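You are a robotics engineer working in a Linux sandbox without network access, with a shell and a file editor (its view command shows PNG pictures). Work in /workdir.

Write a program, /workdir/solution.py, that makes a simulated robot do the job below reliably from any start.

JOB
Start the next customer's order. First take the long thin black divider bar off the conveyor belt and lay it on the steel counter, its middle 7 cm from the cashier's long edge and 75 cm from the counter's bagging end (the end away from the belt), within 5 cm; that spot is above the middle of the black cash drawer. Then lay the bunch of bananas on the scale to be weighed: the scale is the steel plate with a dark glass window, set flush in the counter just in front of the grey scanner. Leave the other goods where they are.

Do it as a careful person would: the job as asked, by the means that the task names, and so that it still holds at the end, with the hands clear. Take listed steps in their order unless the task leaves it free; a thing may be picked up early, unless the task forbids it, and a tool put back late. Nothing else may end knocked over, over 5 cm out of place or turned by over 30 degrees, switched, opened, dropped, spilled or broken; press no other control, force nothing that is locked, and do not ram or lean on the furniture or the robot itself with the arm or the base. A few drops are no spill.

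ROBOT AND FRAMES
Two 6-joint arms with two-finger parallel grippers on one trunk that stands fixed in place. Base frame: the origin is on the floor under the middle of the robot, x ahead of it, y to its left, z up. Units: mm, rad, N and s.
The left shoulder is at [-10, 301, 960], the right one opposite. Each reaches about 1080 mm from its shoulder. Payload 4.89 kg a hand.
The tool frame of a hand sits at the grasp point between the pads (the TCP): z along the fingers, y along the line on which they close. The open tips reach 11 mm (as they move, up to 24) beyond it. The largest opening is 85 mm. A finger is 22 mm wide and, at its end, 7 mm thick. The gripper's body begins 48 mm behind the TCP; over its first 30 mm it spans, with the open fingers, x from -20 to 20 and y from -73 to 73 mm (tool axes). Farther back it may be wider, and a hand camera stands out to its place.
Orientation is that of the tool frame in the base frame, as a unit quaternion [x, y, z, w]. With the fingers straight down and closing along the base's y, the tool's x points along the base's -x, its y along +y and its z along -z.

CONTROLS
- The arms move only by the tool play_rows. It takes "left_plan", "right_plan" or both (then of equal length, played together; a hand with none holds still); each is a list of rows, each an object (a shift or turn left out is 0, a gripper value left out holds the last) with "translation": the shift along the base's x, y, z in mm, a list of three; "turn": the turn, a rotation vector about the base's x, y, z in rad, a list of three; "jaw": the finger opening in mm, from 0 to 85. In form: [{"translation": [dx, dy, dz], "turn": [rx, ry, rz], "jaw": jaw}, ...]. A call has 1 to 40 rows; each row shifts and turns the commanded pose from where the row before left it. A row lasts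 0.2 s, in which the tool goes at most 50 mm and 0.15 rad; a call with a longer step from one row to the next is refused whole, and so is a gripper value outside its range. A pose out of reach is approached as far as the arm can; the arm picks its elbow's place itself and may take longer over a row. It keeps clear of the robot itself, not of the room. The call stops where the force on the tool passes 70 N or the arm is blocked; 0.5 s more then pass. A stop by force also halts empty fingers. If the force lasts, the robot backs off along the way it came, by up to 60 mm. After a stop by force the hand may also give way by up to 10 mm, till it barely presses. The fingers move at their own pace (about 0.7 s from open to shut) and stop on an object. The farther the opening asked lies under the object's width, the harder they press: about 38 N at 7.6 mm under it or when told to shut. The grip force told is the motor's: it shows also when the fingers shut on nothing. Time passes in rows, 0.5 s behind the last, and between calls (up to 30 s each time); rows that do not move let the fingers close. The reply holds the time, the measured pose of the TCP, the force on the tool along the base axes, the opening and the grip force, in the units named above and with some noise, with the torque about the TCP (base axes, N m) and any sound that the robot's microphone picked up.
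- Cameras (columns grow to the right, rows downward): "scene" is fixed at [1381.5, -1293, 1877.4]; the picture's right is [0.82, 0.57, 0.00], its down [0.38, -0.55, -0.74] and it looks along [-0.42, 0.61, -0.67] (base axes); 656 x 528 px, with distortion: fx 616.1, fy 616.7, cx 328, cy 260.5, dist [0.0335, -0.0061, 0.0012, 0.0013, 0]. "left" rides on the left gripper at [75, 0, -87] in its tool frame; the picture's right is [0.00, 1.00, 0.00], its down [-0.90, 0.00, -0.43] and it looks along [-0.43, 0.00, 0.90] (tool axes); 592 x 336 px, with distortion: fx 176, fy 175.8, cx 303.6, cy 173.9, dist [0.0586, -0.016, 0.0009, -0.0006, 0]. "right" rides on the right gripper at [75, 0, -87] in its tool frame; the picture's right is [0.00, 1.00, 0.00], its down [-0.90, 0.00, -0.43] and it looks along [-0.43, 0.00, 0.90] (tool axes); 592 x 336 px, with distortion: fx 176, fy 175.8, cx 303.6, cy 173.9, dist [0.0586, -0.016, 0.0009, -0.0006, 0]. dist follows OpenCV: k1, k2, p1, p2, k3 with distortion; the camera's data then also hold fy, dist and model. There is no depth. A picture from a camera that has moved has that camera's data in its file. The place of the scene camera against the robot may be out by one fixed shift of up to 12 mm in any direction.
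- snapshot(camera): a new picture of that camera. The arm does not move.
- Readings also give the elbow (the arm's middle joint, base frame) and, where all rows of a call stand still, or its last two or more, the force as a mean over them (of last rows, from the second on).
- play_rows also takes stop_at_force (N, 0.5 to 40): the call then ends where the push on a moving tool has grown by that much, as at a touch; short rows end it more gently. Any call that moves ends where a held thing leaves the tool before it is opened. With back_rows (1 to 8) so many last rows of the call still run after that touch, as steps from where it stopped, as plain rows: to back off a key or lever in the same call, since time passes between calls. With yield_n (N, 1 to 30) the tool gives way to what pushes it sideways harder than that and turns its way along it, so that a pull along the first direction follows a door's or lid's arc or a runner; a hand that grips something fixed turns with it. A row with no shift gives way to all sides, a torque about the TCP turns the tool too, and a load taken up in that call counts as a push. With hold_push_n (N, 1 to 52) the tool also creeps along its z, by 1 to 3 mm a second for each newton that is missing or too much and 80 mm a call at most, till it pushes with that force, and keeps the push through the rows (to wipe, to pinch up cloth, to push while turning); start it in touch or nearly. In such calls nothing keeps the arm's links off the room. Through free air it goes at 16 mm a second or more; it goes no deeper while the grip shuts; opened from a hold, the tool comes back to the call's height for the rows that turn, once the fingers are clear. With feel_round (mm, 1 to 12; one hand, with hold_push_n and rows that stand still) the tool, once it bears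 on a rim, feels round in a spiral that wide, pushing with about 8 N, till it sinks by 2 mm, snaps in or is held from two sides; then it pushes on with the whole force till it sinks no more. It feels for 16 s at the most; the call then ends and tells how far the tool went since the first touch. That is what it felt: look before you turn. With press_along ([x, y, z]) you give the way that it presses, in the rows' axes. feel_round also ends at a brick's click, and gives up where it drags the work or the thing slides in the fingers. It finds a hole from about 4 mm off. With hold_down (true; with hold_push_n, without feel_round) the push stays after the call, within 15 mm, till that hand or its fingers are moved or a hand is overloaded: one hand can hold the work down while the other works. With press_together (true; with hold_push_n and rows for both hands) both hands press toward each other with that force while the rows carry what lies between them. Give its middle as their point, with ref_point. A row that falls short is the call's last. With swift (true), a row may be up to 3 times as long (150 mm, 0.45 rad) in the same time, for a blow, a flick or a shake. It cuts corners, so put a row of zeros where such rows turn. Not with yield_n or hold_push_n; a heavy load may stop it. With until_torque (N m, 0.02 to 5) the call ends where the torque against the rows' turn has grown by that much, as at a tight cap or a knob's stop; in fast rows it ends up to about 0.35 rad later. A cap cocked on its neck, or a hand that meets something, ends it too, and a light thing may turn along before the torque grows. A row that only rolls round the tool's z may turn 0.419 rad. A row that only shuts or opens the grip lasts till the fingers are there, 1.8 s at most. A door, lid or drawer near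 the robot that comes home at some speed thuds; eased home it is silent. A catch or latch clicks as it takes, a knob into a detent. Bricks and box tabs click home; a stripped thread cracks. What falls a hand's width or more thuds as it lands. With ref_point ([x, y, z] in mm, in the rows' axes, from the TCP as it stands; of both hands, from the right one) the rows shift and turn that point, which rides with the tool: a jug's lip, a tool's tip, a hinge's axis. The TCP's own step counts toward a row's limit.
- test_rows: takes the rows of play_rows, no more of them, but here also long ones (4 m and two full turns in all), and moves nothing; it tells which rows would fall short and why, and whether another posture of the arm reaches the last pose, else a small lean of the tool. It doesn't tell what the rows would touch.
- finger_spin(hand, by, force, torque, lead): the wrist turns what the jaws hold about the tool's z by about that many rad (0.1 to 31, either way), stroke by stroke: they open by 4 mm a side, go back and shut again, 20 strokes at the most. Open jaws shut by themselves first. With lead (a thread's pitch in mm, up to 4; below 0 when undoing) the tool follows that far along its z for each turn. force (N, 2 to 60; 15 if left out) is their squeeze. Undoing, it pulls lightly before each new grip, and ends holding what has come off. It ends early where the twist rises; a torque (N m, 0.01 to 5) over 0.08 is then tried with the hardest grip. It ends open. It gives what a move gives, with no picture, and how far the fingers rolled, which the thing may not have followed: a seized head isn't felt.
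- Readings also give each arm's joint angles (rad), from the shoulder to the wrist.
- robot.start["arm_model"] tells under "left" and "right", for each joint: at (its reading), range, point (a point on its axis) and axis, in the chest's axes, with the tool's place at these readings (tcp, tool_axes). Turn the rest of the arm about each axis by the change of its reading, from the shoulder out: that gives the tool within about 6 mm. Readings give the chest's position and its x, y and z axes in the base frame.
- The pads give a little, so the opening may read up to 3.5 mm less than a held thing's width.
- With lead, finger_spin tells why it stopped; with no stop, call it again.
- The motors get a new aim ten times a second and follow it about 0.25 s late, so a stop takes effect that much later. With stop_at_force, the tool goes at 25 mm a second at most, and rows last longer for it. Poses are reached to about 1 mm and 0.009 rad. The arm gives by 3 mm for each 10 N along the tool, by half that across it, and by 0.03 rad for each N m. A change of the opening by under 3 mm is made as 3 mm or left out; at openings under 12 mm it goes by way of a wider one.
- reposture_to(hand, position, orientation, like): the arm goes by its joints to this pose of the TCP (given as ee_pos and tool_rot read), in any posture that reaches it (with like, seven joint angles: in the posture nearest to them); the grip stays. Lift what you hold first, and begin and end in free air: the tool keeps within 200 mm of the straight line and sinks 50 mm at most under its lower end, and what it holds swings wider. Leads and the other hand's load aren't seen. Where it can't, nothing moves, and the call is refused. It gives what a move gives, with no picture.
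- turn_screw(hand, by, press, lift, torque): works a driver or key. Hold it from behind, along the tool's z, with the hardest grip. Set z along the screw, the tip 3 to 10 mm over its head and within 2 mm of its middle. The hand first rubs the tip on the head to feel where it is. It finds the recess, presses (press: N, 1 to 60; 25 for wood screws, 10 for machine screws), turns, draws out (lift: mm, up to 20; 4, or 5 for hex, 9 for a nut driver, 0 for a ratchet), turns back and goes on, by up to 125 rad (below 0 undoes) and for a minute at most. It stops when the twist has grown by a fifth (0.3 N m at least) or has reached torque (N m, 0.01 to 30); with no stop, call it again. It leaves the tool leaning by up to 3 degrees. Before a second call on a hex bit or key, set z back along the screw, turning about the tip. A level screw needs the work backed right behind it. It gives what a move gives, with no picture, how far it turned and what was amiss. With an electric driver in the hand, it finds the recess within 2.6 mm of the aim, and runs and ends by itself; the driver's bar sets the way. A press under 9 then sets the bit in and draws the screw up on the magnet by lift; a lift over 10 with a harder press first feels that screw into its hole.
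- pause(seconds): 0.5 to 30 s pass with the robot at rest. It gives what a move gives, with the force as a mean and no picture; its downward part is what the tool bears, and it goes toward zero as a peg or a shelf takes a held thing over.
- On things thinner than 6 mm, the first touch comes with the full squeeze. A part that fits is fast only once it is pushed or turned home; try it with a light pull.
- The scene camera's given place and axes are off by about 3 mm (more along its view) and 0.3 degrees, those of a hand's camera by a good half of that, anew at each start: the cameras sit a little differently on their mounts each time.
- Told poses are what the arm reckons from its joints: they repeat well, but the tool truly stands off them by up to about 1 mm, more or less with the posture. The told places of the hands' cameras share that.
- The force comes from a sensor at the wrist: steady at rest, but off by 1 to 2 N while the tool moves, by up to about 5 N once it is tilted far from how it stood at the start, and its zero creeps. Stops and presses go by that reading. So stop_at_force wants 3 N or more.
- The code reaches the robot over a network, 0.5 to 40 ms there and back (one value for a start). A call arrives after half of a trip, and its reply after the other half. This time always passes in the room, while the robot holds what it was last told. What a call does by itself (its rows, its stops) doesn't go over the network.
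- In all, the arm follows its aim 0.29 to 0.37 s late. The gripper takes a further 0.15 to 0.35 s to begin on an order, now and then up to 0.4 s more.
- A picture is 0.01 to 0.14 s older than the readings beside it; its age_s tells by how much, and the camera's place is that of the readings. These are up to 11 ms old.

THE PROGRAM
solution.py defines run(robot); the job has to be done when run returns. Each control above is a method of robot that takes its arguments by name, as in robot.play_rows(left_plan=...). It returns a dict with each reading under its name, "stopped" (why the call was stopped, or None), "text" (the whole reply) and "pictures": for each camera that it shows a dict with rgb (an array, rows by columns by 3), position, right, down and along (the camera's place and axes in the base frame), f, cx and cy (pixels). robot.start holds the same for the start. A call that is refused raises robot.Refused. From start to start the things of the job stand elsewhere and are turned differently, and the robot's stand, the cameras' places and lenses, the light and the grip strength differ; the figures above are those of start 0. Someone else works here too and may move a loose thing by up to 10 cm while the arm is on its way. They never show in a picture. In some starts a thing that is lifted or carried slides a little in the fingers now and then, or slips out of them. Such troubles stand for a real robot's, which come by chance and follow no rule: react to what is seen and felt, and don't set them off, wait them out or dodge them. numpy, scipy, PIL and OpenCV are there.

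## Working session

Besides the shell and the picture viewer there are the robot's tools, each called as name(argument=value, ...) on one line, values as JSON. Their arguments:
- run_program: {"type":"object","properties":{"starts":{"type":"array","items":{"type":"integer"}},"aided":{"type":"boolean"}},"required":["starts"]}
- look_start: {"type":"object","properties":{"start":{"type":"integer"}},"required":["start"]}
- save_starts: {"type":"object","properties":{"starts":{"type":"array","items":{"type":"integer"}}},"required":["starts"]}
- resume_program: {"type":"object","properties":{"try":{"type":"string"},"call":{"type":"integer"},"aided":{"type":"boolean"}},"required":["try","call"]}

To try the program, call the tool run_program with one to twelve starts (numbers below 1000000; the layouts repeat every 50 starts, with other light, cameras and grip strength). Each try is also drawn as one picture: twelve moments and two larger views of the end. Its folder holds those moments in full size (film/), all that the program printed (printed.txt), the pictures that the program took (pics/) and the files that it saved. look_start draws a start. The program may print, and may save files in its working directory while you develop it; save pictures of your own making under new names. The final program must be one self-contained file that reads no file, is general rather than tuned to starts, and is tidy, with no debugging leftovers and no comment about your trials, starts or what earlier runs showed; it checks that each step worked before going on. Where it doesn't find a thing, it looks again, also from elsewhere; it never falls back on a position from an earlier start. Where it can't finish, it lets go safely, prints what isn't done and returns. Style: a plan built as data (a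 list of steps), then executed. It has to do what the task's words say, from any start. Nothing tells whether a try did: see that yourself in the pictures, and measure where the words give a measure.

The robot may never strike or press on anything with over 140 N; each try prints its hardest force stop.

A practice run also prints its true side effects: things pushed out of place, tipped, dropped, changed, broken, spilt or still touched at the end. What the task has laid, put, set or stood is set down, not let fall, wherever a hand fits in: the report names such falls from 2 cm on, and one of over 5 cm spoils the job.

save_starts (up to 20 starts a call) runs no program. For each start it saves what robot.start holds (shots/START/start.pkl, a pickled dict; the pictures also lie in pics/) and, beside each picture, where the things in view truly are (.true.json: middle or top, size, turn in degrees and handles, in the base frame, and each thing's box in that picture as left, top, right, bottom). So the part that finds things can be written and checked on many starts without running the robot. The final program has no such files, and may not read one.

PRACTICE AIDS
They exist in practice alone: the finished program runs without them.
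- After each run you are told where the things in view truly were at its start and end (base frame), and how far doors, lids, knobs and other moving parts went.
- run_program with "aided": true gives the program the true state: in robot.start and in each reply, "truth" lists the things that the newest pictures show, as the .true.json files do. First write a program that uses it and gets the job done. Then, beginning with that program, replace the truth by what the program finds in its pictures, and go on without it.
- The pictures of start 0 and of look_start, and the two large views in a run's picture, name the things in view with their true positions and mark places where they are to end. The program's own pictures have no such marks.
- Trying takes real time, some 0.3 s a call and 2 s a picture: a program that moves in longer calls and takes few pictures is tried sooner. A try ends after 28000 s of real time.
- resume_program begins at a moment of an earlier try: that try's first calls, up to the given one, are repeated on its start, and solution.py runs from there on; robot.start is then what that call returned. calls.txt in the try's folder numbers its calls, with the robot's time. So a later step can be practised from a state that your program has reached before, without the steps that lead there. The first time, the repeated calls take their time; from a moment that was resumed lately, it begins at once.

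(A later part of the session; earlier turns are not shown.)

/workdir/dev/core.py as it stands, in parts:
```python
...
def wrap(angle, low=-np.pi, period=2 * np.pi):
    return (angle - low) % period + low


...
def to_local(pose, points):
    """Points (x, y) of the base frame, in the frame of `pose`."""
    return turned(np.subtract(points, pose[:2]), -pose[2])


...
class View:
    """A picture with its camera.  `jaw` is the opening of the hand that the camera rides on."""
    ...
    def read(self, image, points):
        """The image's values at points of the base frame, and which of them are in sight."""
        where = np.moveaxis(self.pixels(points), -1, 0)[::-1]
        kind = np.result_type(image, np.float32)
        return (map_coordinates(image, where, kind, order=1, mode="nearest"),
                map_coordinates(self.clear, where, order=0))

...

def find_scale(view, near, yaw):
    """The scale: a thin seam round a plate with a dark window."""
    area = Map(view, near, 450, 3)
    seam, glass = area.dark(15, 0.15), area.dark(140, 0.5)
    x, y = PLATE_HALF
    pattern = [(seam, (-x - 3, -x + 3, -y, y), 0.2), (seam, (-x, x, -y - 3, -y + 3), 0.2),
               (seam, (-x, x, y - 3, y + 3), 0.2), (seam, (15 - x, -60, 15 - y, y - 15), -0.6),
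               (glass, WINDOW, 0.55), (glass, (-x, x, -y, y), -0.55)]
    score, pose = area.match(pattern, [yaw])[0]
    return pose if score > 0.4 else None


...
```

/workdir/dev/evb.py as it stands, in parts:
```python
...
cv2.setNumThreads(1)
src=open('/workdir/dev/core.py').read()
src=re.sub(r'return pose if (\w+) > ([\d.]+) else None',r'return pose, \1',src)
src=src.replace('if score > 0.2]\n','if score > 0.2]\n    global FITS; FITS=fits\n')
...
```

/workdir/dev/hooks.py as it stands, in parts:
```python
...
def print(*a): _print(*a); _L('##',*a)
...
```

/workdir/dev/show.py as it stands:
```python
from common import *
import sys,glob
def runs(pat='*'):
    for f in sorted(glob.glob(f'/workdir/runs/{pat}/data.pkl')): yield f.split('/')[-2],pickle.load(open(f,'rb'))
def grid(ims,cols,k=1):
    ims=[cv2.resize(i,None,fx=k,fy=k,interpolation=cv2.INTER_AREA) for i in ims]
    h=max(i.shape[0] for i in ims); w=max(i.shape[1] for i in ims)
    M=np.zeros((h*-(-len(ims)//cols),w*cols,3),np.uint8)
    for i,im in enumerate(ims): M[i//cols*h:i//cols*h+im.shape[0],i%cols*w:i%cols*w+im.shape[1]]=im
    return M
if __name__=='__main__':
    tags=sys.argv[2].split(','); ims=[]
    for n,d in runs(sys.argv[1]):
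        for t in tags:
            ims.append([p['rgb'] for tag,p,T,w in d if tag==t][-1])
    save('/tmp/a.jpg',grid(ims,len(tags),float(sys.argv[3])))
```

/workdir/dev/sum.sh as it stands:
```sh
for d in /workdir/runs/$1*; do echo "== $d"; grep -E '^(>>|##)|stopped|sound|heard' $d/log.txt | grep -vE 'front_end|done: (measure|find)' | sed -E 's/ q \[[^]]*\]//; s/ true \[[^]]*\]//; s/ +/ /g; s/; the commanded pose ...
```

run_program(starts=[4,56,107,158,209,260], aided=true)

```text
start 4: the program ran to its end; ended at 140 s after 74 calls; force stops 0; side effects: none; picture: runs/017_start4/film.png
truly, at the start (base frame, mm): lane divider bar middle [1088.0, -593.0, 884.0], turned 162.0 degrees; front strip top [585.0, 0.0, 870.0], turned -90.0 degrees; bunch of bananas middle [661.0, -225.0, 903.0], turned -4.0 degrees; scale top [910.0, -417.0, 870.0], turned -90.0 degrees; grey bank card middle [765.0, -110.0, 870.0], turned -96.0 degrees; cash drawer middle [577.0, 6.0, 752.0], slid to 0.0 (shut 0.0, open 310.0); tomato soup can middle [870.0, 90.0, 920.0], turned -65.0 degrees; baked beans can middle [850.0, 180.0, 925.0], turned -90.0 degrees; tomato soup can middle [900.0, -10.0, 920.0], turned -110.0 degrees; sweet corn can middle [890.0, -110.0, 925.0], turned -85.0 degrees; belt switch middle [471.0, -418.0, 764.0], turned to -12.0 degrees (shut -12.0, open 12.0); lane light switch middle [471.0, -504.0, 766.0], turned to 12.0 degrees (shut -12.0, open 12.0); till power switch middle [471.0, -332.0, 766.0], turned to 12.0 degrees (shut -12.0, open 12.0); blue gift card middle [805.0, -245.0, 870.0], turned -70.0 degrees; crumpled receipt middle [621.0, -700.0, 885.0], turned -90.0 degrees; ink pad middle [385.0, -790.0, 878.0],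 turned 0.0 degrees
truly, at the end (base frame, mm): lane divider bar middle [527.0, 4.0, 884.0], turned 90.0 degrees; front strip top [585.0, 0.0, 870.0], turned -90.0 degrees; bunch of bananas middle [921.0, -420.0, 903.0], turned -153.0 degrees; scale top [910.0, -417.0, 870.0], turned -90.0 degrees; scale platter middle [916.0, -418.0, 864.0], slid to 0.3 (shut 0.0, open 8.0); blue gift card middle [805.0, -245.0, 870.0], turned -70.0 degrees; coupon slip middle [945.0, -245.0, 870.0], its own corners [[911.0, -198.0, 870.0], [895.0, -274.0, 870.0], [978.0, -292.0, 870.0], [995.0, -216.0, 870.0]], 100% lying open; sweet corn can middle [890.0, -110.0, 925.0], turned -85.0 degrees; grey bank card middle [765.0, -110.0, 870.0], turned -96.0 degrees; crumpled receipt middle [621.0, -700.0, 885.0], turned -90.0 degrees; screen lead middle [1223.0, -376.0, 1019.0]; number zero key middle [1167.0, -649.0, 1136.0], slid to -0.0 (shut 0.0, open 3.0); number one key middle [1174.0, -639.0, 1154.0], slid to -0.0 (shut 0.0, open 3.0); apple middle [1020.0, -115.0, 903.0], turned -90.0 degrees; number four key middle [1180.0, -639.0, 1173.0], slid to -0.0 (shut 0.0, open 3.0); number two key middle [1174.0, -660.0, 1154.0], slid to -0.0 (shut 0.0, open 3.0)
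truly, parts that move: cash drawer slides from 0 (shut) to 310 (open) mm: 0 at the start, 0 to 0 on the way, 0 at the end; belt switch turns from -12 (shut) to 12 (open) degrees: -12 at the start, -12 to -12 on the way, -12 at the end; lane light switch turns from -12 (shut) to 12 (open) degrees: 12 at the start, 12 to 12 on the way, 12 at the end; till power switch turns from -12 (shut) to 12 (open) degrees: 12 at the start, 12 to 12 on the way, 12 at the end; scale platter slides from 0 (shut) to 8 (open) mm: 0 at the start, 0 to 0.3 on the way, 0.3 at the end; number zero key slides from 0 (shut) to 3 (open) mm: -0 at the start, -0 to -0 on the way, -0 at the end; number one key slides from 0 (shut) to 3 (open) mm: -0 at the start, -0 to -0 on the way, -0 at the end; double zero key slides from 0 (shut) to 3 (open) mm: -0 at the start, -0 to -0 on the way, -0 at the end
done: measure the counter
done: find the scale
done: lay the divider bar on the counter
done: lay the bananas on the scale

start 56: the program ran to its end; ended at 156 s after 83 calls; force stops 0; side effects: none; picture: runs/017_start56/film.png
truly, at the start (base frame, mm): lane divider bar middle [1088.0, -593.0, 884.0], turned 162.0 degrees; front strip top [585.0, 0.0, 870.0], turned -90.0 degrees; bunch of bananas middle [642.0, -176.0, 903.0], turned 98.0 degrees; scale top [910.0, -417.0, 870.0], turned -90.0 degrees; cash drawer middle [577.0, 6.0, 752.0], slid to 0.0 (shut 0.0, open 310.0); belt switch middle [471.0, -418.0, 764.0], turned to -12.0 degrees (shut -12.0, open 12.0); lane light switch middle [471.0, -504.0, 766.0], turned to 12.0 degrees (shut -12.0, open 12.0); crumpled receipt middle [621.0, -700.0, 885.0], turned -90.0 degrees; till power switch middle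 [471.0, -332.0, 766.0], turned to 12.0 degrees (shut -12.0, open 12.0); grey bank card middle [765.0, -110.0, 870.0], turned -96.0 degrees; baked beans can middle [850.0, 180.0, 925.0], turned -90.0 degrees; tomato soup can middle [870.0, 90.0, 920.0], turned -65.0 degrees
truly, at the end (base frame, mm): lane divider bar middle [530.0, 4.0, 884.0], turned 91.0 degrees; front strip top [585.0, 0.0, 870.0], turned -90.0 degrees; bunch of bananas middle [917.0, -424.0, 903.0], turned 148.0 degrees; scale top [910.0, -417.0, 870.0], turned -90.0 degrees; scale platter middle [916.0, -417.0, 864.0], slid to 0.3 (shut 0.0, open 8.0); blue gift card middle [805.0, -245.0, 870.0], turned -70.0 degrees; coupon slip middle [945.0, -245.0, 870.0], its own corners [[912.0, -198.0, 870.0], [895.0, -274.0, 870.0], [978.0, -292.0, 870.0], [995.0, -216.0, 870.0]], 100% lying open; sweet corn can middle [890.0, -110.0, 925.0], turned -85.0 degrees; grey bank card middle [765.0, -110.0, 870.0], turned -96.0 degrees; crumpled receipt middle [621.0, -700.0, 885.0], turned -90.0 degrees; number zero key middle [1167.0, -648.0, 1136.0], slid to -0.0 (shut 0.0, open 3.0); number one key middle [1174.0, -638.0, 1154.0], slid to -0.0 (shut 0.0, open 3.0); screen lead middle [1223.0, -376.0, 1019.0]; number four key middle [1181.0, -639.0, 1173.0], slid to -0.0 (shut 0.0, open 3.0); apple middle [1020.0, -115.0, 903.0], turned -90.0 degrees; number two key middle [1174.0, -659.0, 1154.0], slid to -0.0 (shut 0.0, open 3.0)
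truly, parts that move: cash drawer slides from 0 (shut) to 310 (open) mm: 0 at the start, 0 to 0 on the way, 0 at the end; belt switch turns from -12 (shut) to 12 (open) degrees: -12 at the start, -12 to -12 on the way, -12 at the end; lane light switch turns from -12 (shut) to 12 (open) degrees: 12 at the start, 12 to 12 on the way, 12 at the end; till power switch turns from -12 (shut) to 12 (open) degrees: 12 at the start, 12 to 12 on the way, 12 at the end; scale platter slides from 0 (shut) to 8 (open) mm: 0 at the start, 0 to 0.3 on the way, 0.3 at the end; number zero key slides from 0 (shut) to 3 (open) mm: -0 at the start, -0 to -0 on the way, -0 at the end; number one key slides from 0 (shut) to 3 (open) mm: -0 at the start, -0 to -0 on the way, -0 at the end; number four key slides from 0 (shut) to 3 (open) mm: -0 at the start, -0 to -0 on the way, -0 at the end
done: measure the counter
done: find the scale
done: lay the divider bar on the counter
lay the bananas on the scale: it no longer lies where it was seen
done: lay the bananas on the scale

start 107: the program ran to its end; ended at 131 s after 74 calls; force stops 0; side effects: none; picture: runs/017_start107/film.png
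truly, at the start (base frame, mm): lane divider bar middle [988.0, -593.0, 884.0], turned 162.0 degrees; front strip top [485.0, 0.0, 870.0], turned -90.0 degrees; bunch of bananas middle [543.0, -201.0, 903.0], turned 74.0 degrees; scale top [810.0, -417.0, 870.0], turned -90.0 degrees; grey bank card middle [665.0, -110.0, 870.0], turned -96.0 degrees; tomato soup can middle [770.0, 90.0, 920.0], turned -65.0 degrees; crumpled receipt middle [521.0, -700.0, 885.0], turned -90.0 degrees; cash drawer middle [477.0, 6.0, 752.0], slid to 0.0 (shut 0.0, open 310.0); baked beans can middle [750.0, 180.0, 925.0], turned -90.0 degrees; tomato soup can middle [800.0, -10.0, 920.0], turned -110.0 degrees; sweet corn can middle [790.0, -110.0, 925.0], turned -85.0 degrees; blue gift card middle [705.0, -245.0, 870.0], turned -70.0 degrees; ink pad middle [285.0, -790.0, 878.0], turned 0.0 degrees
truly, at the end (base frame, mm): lane divider bar middle [423.0, 7.0, 884.0], turned 90.0 degrees; front strip top [485.0, 0.0, 870.0], turned -90.0 degrees; bunch of bananas middle [822.0, -423.0, 903.0], turned 148.0 degrees; scale top [810.0, -417.0, 870.0], turned -90.0 degrees; scale platter middle [816.0, -418.0, 864.0], slid to 0.3 (shut 0.0, open 8.0); blue gift card middle [705.0, -245.0, 870.0], turned -70.0 degrees; coupon slip middle [845.0, -245.0, 870.0], its own corners [[811.0, -198.0, 870.0], [795.0, -274.0, 870.0], [878.0, -292.0, 870.0], [895.0, -216.0, 870.0]], 100% lying open; sweet corn can middle [790.0, -110.0, 925.0], turned -85.0 degrees; grey bank card middle [665.0, -110.0, 870.0], turned -96.0 degrees; crumpled receipt middle [521.0, -700.0, 885.0], turned -90.0 degrees; screen lead middle [1123.0, -376.0, 1019.0]; number zero key middle [1067.0, -649.0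, 1136.0], slid to -0.0 (shut 0.0, open 3.0); apple middle [920.0, -115.0, 903.0], turned -90.0 degrees; number four key middle [1080.0, -639.0, 1173.0], slid to -0.0 (shut 0.0, open 3.0); cracker box middle [946.0, -733.0, 915.0], turned -108.0 degrees; number seven key middle [1087.0, -640.0, 1191.0], slid to -0.0 (shut 0.0, open 3.0)
truly, parts that move: cash drawer slides from 0 (shut) to 310 (open) mm: 0 at the start, 0 to 0 on the way, 0 at the end; lane light switch turns from -12 (shut) to 12 (open) degrees: 12 at the start, 12 to 12 on the way, 12 at the end; belt switch turns from -12 (shut) to 12 (open) degrees: -12 at the start, -12 to -12 on the way, -12 at the end; till power switch turns from -12 (shut) to 12 (open) degrees: 12 at the start, 12 to 12 on the way, 12 at the end; scale platter slides from 0 (shut) to 8 (open) mm: 0 at the start, 0 to 0.3 on the way, 0.3 at the end; number zero key slides from 0 (shut) to 3 (open) mm: -0 at the start, -0 to -0 on the way, -0 at the end; number one key slides from 0 (shut) to 3 (open) mm: -0 at the start, -0 to -0 on the way, -0 at the end; number four key slides from 0 (shut) to 3 (open) mm: -0 at the start, -0 to -0 on the way, -0 at the end
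done: measure the counter
done: find the scale
done: lay the divider bar on the counter
lay the bananas on the scale: it no longer lies where it was seen
done: lay the bananas on the scale

start 158: the program ran to its end; ended at 131 s after 72 calls; force stops 0; side effects: none; picture: runs/017_start158/film.png
truly, at the start (base frame, mm): lane divider bar middle [1038.0, -593.0, 884.0], turned 162.0 degrees; front strip top [535.0, 0.0, 870.0], turned -90.0 degrees; bunch of bananas middle [591.0, -212.0, 903.0], turned -100.0 degrees; scale top [860.0, -417.0, 870.0], turned -90.0 degrees; crumpled receipt middle [571.0, -700.0, 885.0], turned -90.0 degrees; grey bank card middle [715.0, -110.0, 870.0], turned -96.0 degrees; cash drawer middle [527.0, 6.0, 752.0], slid to 0.0 (shut 0.0, open 310.0); ink pad middle [335.0, -790.0, 878.0], turned 0.0 degrees; tomato soup can middle [820.0, 90.0, 920.0], turned -65.0 degrees; baked beans can middle [800.0, 180.0, 925.0], turned -90.0 degrees; blue gift card middle [755.0, -245.0, 870.0], turned -70.0 degrees; scale platter middle [866.0, -418.0, 864.0], slid to 0.0 (shut 0.0, open 8.0)
truly, at the end (base frame, mm): lane divider bar middle [481.0, 6.0, 884.0], turned 91.0 degrees; front strip top [535.0, 0.0, 870.0], turned -90.0 degrees; bunch of bananas middle [873.0, -420.0, 903.0], turned -152.0 degrees; scale top [860.0, -417.0, 870.0], turned -90.0 degrees; scale platter middle [866.0, -418.0, 864.0], slid to 0.3 (shut 0.0, open 8.0); blue gift card middle [755.0, -245.0, 870.0], turned -70.0 degrees; coupon slip middle [895.0, -245.0, 870.0], its own corners [[861.0, -198.0, 870.0], [845.0, -274.0, 870.0], [928.0, -292.0, 870.0], [945.0, -216.0, 870.0]], 100% lying open; sweet corn can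 middle [840.0, -110.0, 925.0], turned -85.0 degrees; grey bank card middle [715.0, -110.0, 870.0], turned -96.0 degrees; crumpled receipt middle [571.0, -700.0, 885.0], turned -90.0 degrees; screen lead middle [1173.0, -376.0, 1019.0]; apple middle [970.0, -115.0, 903.0], turned -90.0 degrees; cracker box middle [996.0, -733.0, 915.0], turned -108.0 degrees
truly, parts that move: cash drawer slides from 0 (shut) to 310 (open) mm: 0 at the start, 0 to 0 on the way, 0 at the end; scale platter slides from 0 (shut) to 8 (open) mm: 0 at the start, 0 to 0.3 on the way, 0.3 at the end; lane light switch turns from -12 (shut) to 12 (open) degrees: 12 at the start, 12 to 12 on the way, 12 at the end; belt switch turns from -12 (shut) to 12 (open) degrees: -12 at the start, -12 to -12 on the way, -12 at the end; till power switch turns from -12 (shut) to 12 (open) degrees: 12 at the start, 12 to 12 on the way, 12 at the end; number zero key slides from 0 (shut) to 3 (open) mm: -0 at the start, -0 to -0 on the way, -0 at the end; number one key slides from 0 (shut) to 3 (open) mm: -0 at the start, -0 to -0 on the way, -0 at the end; number two key slides from 0 (shut) to 3 (open) mm: -0 at the start, -0 to -0 on the way, -0 at the end
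done: measure the counter
done: find the scale
done: lay the divider bar on the counter
done: lay the bananas on the scale

start 209: the program ran to its end; ended at 193 s after 113 calls; force stops 0; side effects: none; picture: runs/017_start209/film.png
truly, at the start (base frame, mm): lane divider bar middle [1038.0, -593.0, 884.0], turned 162.0 degrees; front strip top [535.0, 0.0, 870.0], turned -90.0 degrees; bunch of bananas middle [609.0, -190.0, 903.0], turned -86.0 degrees; scale top [860.0, -417.0, 870.0], turned -90.0 degrees; grey bank card middle [715.0, -110.0, 870.0], turned -96.0 degrees; cash drawer middle [527.0, 6.0, 752.0], slid to 0.0 (shut 0.0, open 310.0); tomato soup can middle [820.0, 90.0, 920.0], turned -65.0 degrees; sweet corn can middle [840.0, -110.0, 925.0], turned -85.0 degrees; tomato soup can middle [850.0, -10.0, 920.0], turned -110.0 degrees; baked beans can middle [800.0, 180.0, 925.0], turned -90.0 degrees; crumpled receipt middle [571.0, -700.0, 885.0], turned -90.0 degrees; blue gift card middle [755.0, -245.0, 870.0], turned -70.0 degrees
truly, at the end (base frame, mm): lane divider bar middle [474.0, 6.0, 884.0], turned 90.0 degrees; front strip top [535.0, 0.0, 870.0], turned -90.0 degrees; bunch of bananas middle [876.0, -421.0, 903.0], turned -152.0 degrees; scale top [860.0, -417.0, 870.0], turned -90.0 degrees; scale platter middle [866.0, -418.0, 864.0], slid to 0.3 (shut 0.0, open 8.0); blue gift card middle [755.0, -245.0, 870.0], turned -70.0 degrees; coupon slip middle [895.0, -245.0, 870.0], its own corners [[861.0, -198.0, 870.0], [845.0, -274.0, 870.0], [928.0, -292.0, 870.0], [945.0, -216.0, 870.0]], 100% lying open; sweet corn can middle [840.0, -110.0, 925.0], turned -85.0 degrees; grey bank card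 middle [715.0, -110.0, 870.0], turned -96.0 degrees; crumpled receipt middle [571.0, -700.0, 885.0], turned -90.0 degrees; number zero key middle [1117.0, -649.0, 1136.0], slid to -0.0 (shut 0.0, open 3.0); number one key middle [1124.0, -639.0, 1154.0], slid to -0.0 (shut 0.0, open 3.0); screen lead middle [1173.0, -376.0, 1019.0]; number four key middle [1130.0, -639.0, 1173.0], slid to -0.0 (shut 0.0, open 3.0); number two key middle [1124.0, -660.0, 1154.0], slid to -0.0 (shut 0.0, open 3.0); apple middle [970.0, -115.0, 903.0], turned -90.0 degrees
truly, parts that move: cash drawer slides from 0 (shut) to 310 (open) mm: 0 at the start, 0 to 0 on the way, 0 at the end; belt switch turns from -12 (shut) to 12 (open) degrees: -12 at the start, -12 to -12 on the way, -12 at the end; till power switch turns from -12 (shut) to 12 (open) degrees: 12 at the start, 12 to 12 on the way, 12 at the end; lane light switch turns from -12 (shut) to 12 (open) degrees: 12 at the start, 12 to 12 on the way, 12 at the end; scale platter slides from 0 (shut) to 8 (open) mm: 0 at the start, 0 to 0.3 on the way, 0.3 at the end; number zero key slides from 0 (shut) to 3 (open) mm: -0 at the start, -0 to -0 on the way, -0 at the end; number one key slides from 0 (shut) to 3 (open) mm: -0 at the start, -0 to -0 on the way, -0 at the end; double zero key slides from 0 (shut) to 3 (open) mm: -0 at the start, -0 to -0 on the way, -0 at the end
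done: measure the counter
done: find the scale
done: lay the divider bar on the counter
lay the bananas on the scale: stopped in row 12 (right hand): the held thing left the tool; the commanded pose is now the measured one
done: lay the bananas on the scale

start 260: the program ran to its end; ended at 134 s after 73 calls; force stops 0; side effects: none; picture: runs/017_start260/film.png
truly, at the start (base frame, mm): lane divider bar middle [1038.0, -643.0, 884.0], turned 162.0 degrees; front strip top [535.0, -50.0, 870.0], turned -90.0 degrees; bunch of bananas middle [592.0, -237.0, 903.0], turned 72.0 degrees; scale top [860.0, -467.0, 870.0], turned -90.0 degrees; belt switch middle [421.0, -468.0, 764.0], turned to -12.0 degrees (shut -12.0, open 12.0); till power switch middle [421.0, -382.0, 766.0], turned to 12.0 degrees (shut -12.0, open 12.0); lane light switch middle [421.0, -554.0, 766.0], turned to 12.0 degrees (shut -12.0, open 12.0); grey bank card middle [715.0, -160.0, 870.0], turned -96.0 degrees; cash drawer middle [527.0, -44.0, 752.0], slid to 0.0 (shut 0.0, open 310.0); crumpled receipt middle [571.0, -750.0, 885.0], turned -90.0 degrees; tomato soup can middle [820.0, 40.0, 920.0], turned -65.0 degrees; baked beans can middle [800.0, 130.0, 925.0], turned -90.0 degrees; blue gift card middle [755.0, -295.0, 870.0], turned -70.0 degrees; tomato soup can middle [850.0, -60.0, 920.0], turned -110.0 degrees; sweet corn can middle [840.0, -160.0, 925.0], turned -85.0 degrees
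truly, at the end (base frame, mm): lane divider bar middle [478.0, -45.0, 884.0], turned 90.0 degrees; front strip top [535.0, -50.0, 870.0], turned -90.0 degrees; bunch of bananas middle [868.0, -470.0, 903.0], turned 147.0 degrees; scale top [860.0, -467.0, 870.0], turned -90.0 degrees; scale platter middle [866.0, -467.0, 864.0], slid to 0.3 (shut 0.0, open 8.0); blue gift card middle [755.0, -295.0, 870.0], turned -70.0 degrees; coupon slip middle [895.0, -295.0, 870.0], its own corners [[862.0, -248.0, 870.0], [845.0, -324.0, 870.0], [928.0, -342.0, 870.0], [945.0, -266.0, 870.0]], 100% lying open; sweet corn can middle [840.0, -160.0, 925.0], turned -85.0 degrees; grey bank card middle [715.0, -160.0, 870.0], turned -96.0 degrees; crumpled receipt middle [571.0, -750.0, 885.0], turned -90.0 degrees; number zero key middle [1117.0, -698.0, 1136.0], slid to -0.0 (shut 0.0, open 3.0); number one key middle [1124.0, -688.0, 1154.0], slid to -0.0 (shut 0.0, open 3.0); screen lead middle [1173.0, -426.0, 1019.0]; apple middle [970.0, -165.0, 903.0], turned -90.0 degrees; number four key middle [1131.0, -689.0, 1173.0], slid to -0.0 (shut 0.0, open 3.0); number two key middle [1124.0, -709.0, 1154.0], slid to -0.0 (shut 0.0, open 3.0)
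truly, parts that move: belt switch turns from -12 (shut) to 12 (open) degrees: -12 at the start, -12 to -12 on the way, -12 at the end; till power switch turns from -12 (shut) to 12 (open) degrees: 12 at the start, 12 to 12 on the way, 12 at the end; lane light switch turns from -12 (shut) to 12 (open) degrees: 12 at the start, 12 to 12 on the way, 12 at the end; cash drawer slides from 0 (shut) to 310 (open) mm: 0 at the start, 0 to 0 on the way, 0 at the end; scale platter slides from 0 (shut) to 8 (open) mm: 0 at the start, 0 to 0.3 on the way, 0.3 at the end; number zero key slides from 0 (shut) to 3 (open) mm: -0 at the start, -0 to -0 on the way, -0 at the end; number one key slides from 0 (shut) to 3 (open) mm: -0 at the start, -0 to -0 on the way, -0 at the end; double zero key slides from 0 (shut) to 3 (open) mm: -0 at the start, -0 to -0 on the way, -0 at the end
done: measure the counter
done: find the scale
done: lay the divider bar on the counter
done: lay the bananas on the scale
```

```bash
cd /workdir; cat > dev/eva.py <<'E'
import sys,time,re,types,collections
from show import *
from multiprocessing import Pool
cv2.setNumThreads(1)
src=open('/workdir/dev/core.py').read()
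src=re.sub(r'return pose if (\w+) > ([\d.]+) else None',r'return pose, \1, \2',src)
C=types.ModuleType('C'); exec(src,C.__dict__)
def tp(B): return np.array([*(B.get('centre') or B['top'])[:2],np.radians(B['yaw'])])
STRESS=float(sys.argv[2]) if len(sys.argv)>2 else 0
ONLY=sys.argv[3].split(',') if len(sys.argv)>3 else None
jobs=[]
for pat in sys.argv[1].split(','):
  for n,d in runs(pat):
    for i,(tag,p,T,w) in enumerate(d):
        if isinstance(tag,tuple) and (not ONLY or tag[0] in ONLY): jobs.append((n,i,tag,p,T,w))
def stress(p,seed):
    r=np.random.default_rng(seed); p=dict(p); k=STRESS
    g=np.exp(r.uniform(-.3,.2)*k); c=np.exp(r.uniform(-.08,.08,3)*k)
    im=p['rgb'].astype(np.float32)*g*c
    im=cv2.GaussianBlur(im,(0,0),.01+r.uniform(0,.9)*k)+r.normal(0,r.uniform(0,4)*k,im.shape)
    p['rgb']=np.clip(im,0,255).astype(np.uint8); return p
def do(j):
    n,i,(f,a),p,T,w=j
    if STRESS: p=stress(p,i+1000*int(n.split('start')[1]))
    pose,s,th=getattr(C,f)(C.View(p,w),*a)
    per=np.pi if 'bar' in f else 2*np.pi
    t=tp(T['lane divider bar' if 'bar' in f else 'bunch of bananas' if 'bunch' in f else 'scale'])
    if 'bar' not in f and 'bunch' not in f: t=t*[1,1,0]+([0,0,0] if f=='find_scale' else [-455,1167,0])
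    e=np.full(3,np.nan) if pose is None else np.r_[C.to_local(t,pose[:2]),np.degrees(C.wrap(pose[2]-t[2],-per/2,per))]
    return f+('_scene' if w is None else ''),s,th,e,f'{n}/{i}'
if __name__=='__main__':
    with Pool() as P: R=P.map(do,jobs)
    G=collections.defaultdict(list)
    for r in R: G[r[0]].append(r)
    for k,rs in G.items():
        rs.sort(key=lambda r:r[1]); ok=[r for r in rs if r[1]>r[2]]
        worst=max(ok,key=lambda r:np.abs(r[3]).max())
        print(k,len(rs),'th',rs[0][2],'rejected',len(rs)-len(ok),'median',round(np.median([r[1] for r in rs]),2),'lowest',[(round(r[1],2),r[4]) for r in rs[:4]],'maxerr',np.abs([r[3] for r in ok]).max(0).round(1),worst[4])
E
cd dev; python3 eva.py '009*,017*'; echo; python3 eva.py '009*,017*' 1; cd ..; for s in 4 56 107 158 209 260; do sed -n '/done: lay the div/,$p' runs/017_start$s/log.txt | awk '/^(go|jaw|feel|pause)/{for(i=1;i<=NF;i++) if($i=="w" && $(i+2)>2) printf "%s:%d/%d%s ", substr($1,1,5),$(i+1),$(i+2),($1=="feel"?"@"$5:"")}'; echo; done
```

```text
find_front_end 12 th 0.6 rejected 0 median 0.96 lowest [(0.92, '009_start15/0'), (0.94, '017_start107/0'), (0.94, '009_start21/0'), (0.95, '009_start23/0')] maxerr [19.8 80.3  2. ] 017_start107/0
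find_corner 12 th 0.7 rejected 0 median 0.96 lowest [(0.95, '017_start107/1'), (0.95, '017_start158/1'), (0.95, '017_start56/1'), (0.95, '017_start4/1')] maxerr [3.4 6.6 0.5] 017_start4/1
find_scale 12 th 0.4 rejected 0 median 0.73 lowest [(0.69, '009_start4/2'), (0.72, '017_start56/2'), (0.72, '017_start4/2'), (0.72, '017_start209/2')] maxerr [9.3 3.4 0.5] 017_start209/2
find_bunch_scene 55 th 0.6 rejected 13 median 0.92 lowest [(0, '009_start15/3'), (0, '009_start4/8'), (0.1, '017_start209/3'), (0.16, '017_start56/3')] maxerr [10.7 12.9  2.7] 009_start12/9
find_bunch 42 th 0.6 rejected 0 median 0.94 lowest [(0.74, '009_start12/14'), (0.82, '017_start209/18'), (0.83, '009_start23/14'), (0.84, '009_start0/17')] maxerr [5.5 5.3 3.2] 009_start12/14
find_bar 25 th 0.3 rejected 0 median 0.52 lowest [(0.41, '017_start209/5'), (0.42, '017_start158/5'), (0.43, '017_start56/5'), (0.45, '009_start4/5')] maxerr [5.2 3.5 1. ] 017_start209/5
track_bar 13 th 0.2 rejected 0 median 0.57 lowest [(0.42, '017_start209/6'), (0.51, '009_start21/6'), (0.52, '017_start158/6'), (0.52, '009_start23/6')] maxerr [3.9 3.6 0.8] 009_start23/6
track_bunch 30 th 0.4 rejected 2 median 0.97 lowest [(0.04, '009_start21/11'), (0.07, '017_start107/11'), (0.44, '017_start56/11'), (0.74, '017_start56/14')] maxerr [25.9 29.2 17.4] 009_start15/12

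find_front_end 12 th 0.6 rejected 0 median 0.97 lowest [(0.93, '009_start15/0'), (0.93, '017_start107/0'), (0.95, '009_start21/0'), (0.95, '009_start4/0')] maxerr [19.8 75.3  2. ] 017_start107/0
find_corner 12 th 0.7 rejected 0 median 0.96 lowest [(0.95, '009_start4/1'), (0.95, '017_start56/1'), (0.96, '017_start4/1'), (0.96, '017_start158/1')] maxerr [3.4 7.5 0.5] 009_start4/1
find_scale 12 th 0.4 rejected 0 median 0.75 lowest [(0.69, '009_start4/2'), (0.72, '017_start4/2'), (0.73, '009_start21/2'), (0.73, '009_start15/2')] maxerr [9.3 3.4 0.5] 017_start209/2
find_bunch_scene 55 th 0.6 rejected 13 median 0.9 lowest [(0, '009_start15/3'), (0, '009_start4/8'), (0.09, '017_start209/3'), (0.12, '009_start21/3')] maxerr [10.7 13.3  3.3] 009_start12/9
find_bunch 42 th 0.6 rejected 0 median 0.95 lowest [(0.64, '009_start12/14'), (0.69, '017_start260/14'), (0.7, '017_start107/13'), (0.79, '017_start260/10')] maxerr [8.2 5.4 2.3] 017_start107/13
find_bar 25 th 0.3 rejected 0 median 0.5 lowest [(0.41, '017_start158/5'), (0.41, '017_start209/5'), (0.42, '017_start107/5'), (0.43, '017_start56/5')] maxerr [5.2 3.4 1. ] 017_start209/8
track_bar 13 th 0.2 rejected 0 median 0.54 lowest [(0.38, '009_start23/6'), (0.42, '017_start209/6'), (0.48, '009_start15/6'), (0.49, '009_start0/6')] maxerr [6.7 3.6 0.8] 017_start209/6
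track_bunch 30 th 0.4 rejected 2 median 0.95 lowest [(0.07, '017_start107/11'), (0.29, '009_start21/11'), (0.64, '017_start209/11'), (0.72, '017_start56/14')] maxerr [25.8 37.3 21.3] 009_start21/15
jaw34:33/2 jaw31:32/4 jaw30:31/6 jaw28:29/7 jaw27:29/10 jaw30:31/3 jaw26:29/13 go:29/13 pause:29/12 go:29/13 pause:29/13 go:28/13 go:28/12 pause:28/13 go:28/13 feel:29/13@909.8] 
jaw34:33/3 jaw32:33/4 jaw35:33/4 jaw30:32/8 jaw29:31/7 jaw28:30/10 jaw31:31/2 jaw27:30/10 jaw30:31/3 jaw26:30/12 go:30/12 pause:29/11 go:29/11 pause:29/11 go:29/11 pause:29/11 go:29/11 feel:29/10@910.0] 
jaw30:31/4 jaw29:30/11 go:30/10 pause:30/11 go:29/9 pause:29/9 go:29/5 pause:29/5 go:29/5 feel:29/6@908.2] 
jaw30:31/4 jaw29:31/7 jaw32:31/7 jaw27:30/9 jaw31:32/3 jaw26:30/10 jaw30:31/4 jaw26:29/12 go:29/12 pause:29/11 go:29/10 pause:29/10 go:29/10 pause:29/10 go:29/10 feel:29/10@908.0] 
jaw31:33/4 jaw34:33/4 jaw30:32/8 jaw29:31/7 jaw27:30/8 jaw30:32/3 jaw26:30/9 jaw29:31/4 jaw25:30/11 go:30/11 pause:30/11 jaw34:35/4 jaw37:35/4 jaw32:34/4 jaw35:34/4 jaw30:33/7 jaw29:31/7 jaw28:30/8 jaw31:31/2 jaw26:30/9 jaw29:31/5 jaw25:30/11 go:30/9 pause:30/9 go:29/9 pause:29/9 go:30/10 pause:29/9 go:29/9 feel:30/9@909.2] 
jaw34:34/3 jaw32:32/5 jaw30:31/5 jaw33:31/6 jaw28:30/10 jaw31:30/9 jaw28:30/10 jaw31:30/9 jaw27:30/12 go:30/11 pause:30/12 go:30/12 pause:30/11 go:29/10 pause:29/10 go:29/11 feel:29/11@911.6] 
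```

```bash
cd /workdir; sed -n '/find the scale/,/track_bunch/p' runs/009_start15/log.txt | sed -E 's/ q \[[^]]*\]//; s/ +/ /g; s/; the commanded pose.*//; s/stopped in row//; s/\(right hand\)//' | cut -c1-120 | tail -22; for d in runs/009* runs/017*; do echo -n "$d: "; grep -E 'bunch' $d/log.txt | sed -E 's/.*true \[([^]]*)\].*/\1/; s/ +/ /g' | uniq | tr '\n' '|'; echo; done
```

```text
pause 29.5 [922.5, -574.2, 897.6] F [-1.2, 0.7, -0.6] w 52.0 0.1 
jaw0 31.2 [922.5, -574.1, 897.7] F [-1.4, 0.4, -0.1] w 28.4 32.0 
go 32.9 [922.5, -574.2, 923.1] F [-0.9, 1.7, -2.9] w 28.1 31.8 
>> find_bunch scene [ 558. -223. 176.] err [-5.4 -5.3 -0.2] true [ 552. -228. 176.] 0.3s
go 36.8 [686.9, -496.0, 923.1] F [-1.2, 1.8, -1.7] w 28.1 31.7 
go 40.7 [387.1, -398.4, 922.5] F [0.0, 1.2, -2.0] w 28.1 31.9 
go 45.8 [408.6, -350.5, 923.7] F [-0.6, -0.5, -2.3] w 28.1 31.8 
go 50.7 [408.3, 76.1, 922.7] F [-1.3, -0.6, -2.3] w 28.1 32.1 
go 51.8 [424.1, 74.7, 922.7] F [-1.0, -1.1, -3.0] w 28.1 32.0 
feel 53.8 [424.0, 74.3, 897.8] F [-0.5, -0.6, -0.9] w 28.1 32.0  2 : the force on the tool changed by as much as was ask
jaw52 55.5 [424.0, 74.3, 897.8] F [-0.2, -0.6, -0.8] w 52.0 0.0 
go 57.0 [424.0, 102.4, 1030.1] F [-0.8, -0.7, -2.4] w 52.4 0.1 
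go 60.7 [418.3, 4.3, 1135.0] F [-0.1, 0.9, -0.1] w 52.4 0.1 
jaw85 62.6 [418.3, 4.4, 1135.2] F [0.5, 0.8, -0.1] w 85.2 0.1 
>> find_bar [423. 6. 270.] err [-0.5 0.6 0.4] true [424. 6. 90.] 1.9s
## done: lay the divider bar on the counter
>> find_bunch scene [ 559. -221. 159.] err [-2.4 -7. 0.2] true [ 554. -227. 159.] 0.3s
go 67.3 [503.2, -221.5, 1134.8] F [-0.3, 1.1, 0.5] w 85.2 0.0 
>> find_bunch [ 554. -228. 160.] err [-0.2 1.4 0.7] true [ 554. -227. 159.] 0.2s
jaw64 69.3 [503.3, -221.3, 1134.8] F [-0.6, 1.0, 0.4] w 64.4 0.1 
go 71.2 [489.3, -204.4, 966.6] F [1.0, 0.3, -0.4] w 64.4 0.2 
>> track_bunch [ 554. -227. 159.] err [0.3 0.4 0.1] true [ 554. -227. 159.] 0.0s
runs/009_start0:  648. -257. -77.| 634. -334. -77.| 631. -346. -77.| 923. -468. -152.|
runs/009_start12:  606. -234. 83.| 868. -477. 147.|
runs/009_start15:  552. -228. 176.| 554. -227. 159.| 821. -422. 176.|
runs/009_start21:  549. -220. -179.| 553. -218. 158.| 562. -165. 158.| 570. -133. 159.| 821. -419. 179.|
runs/009_start23:  617. -227. -6.| 872. -422. -154.|
runs/009_start4:  661. -225. -4.| 920. -421. -153.| 921. -420. -153.|
runs/017_start107:  543. -201. 74.| 562. -262. 74.| 570. -280. 76.| 571. -279. 76.| 822. -423. 148.|
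runs/017_start158:  591. -212. -100.| 873. -420. -152.|
runs/017_start209:  609. -190. -86.| 644. -391. -84.| 876. -421. -152.|
runs/017_start260:  592. -237. 72.| 868. -470. 147.|
runs/017_start4:  661. -225. -4.| 921. -420. -153.|
runs/017_start56:  642. -176. 98.| 688. -137. 100.| 688. -135. 100.| 687. -134. 100.| 917. -424. 148.|
```

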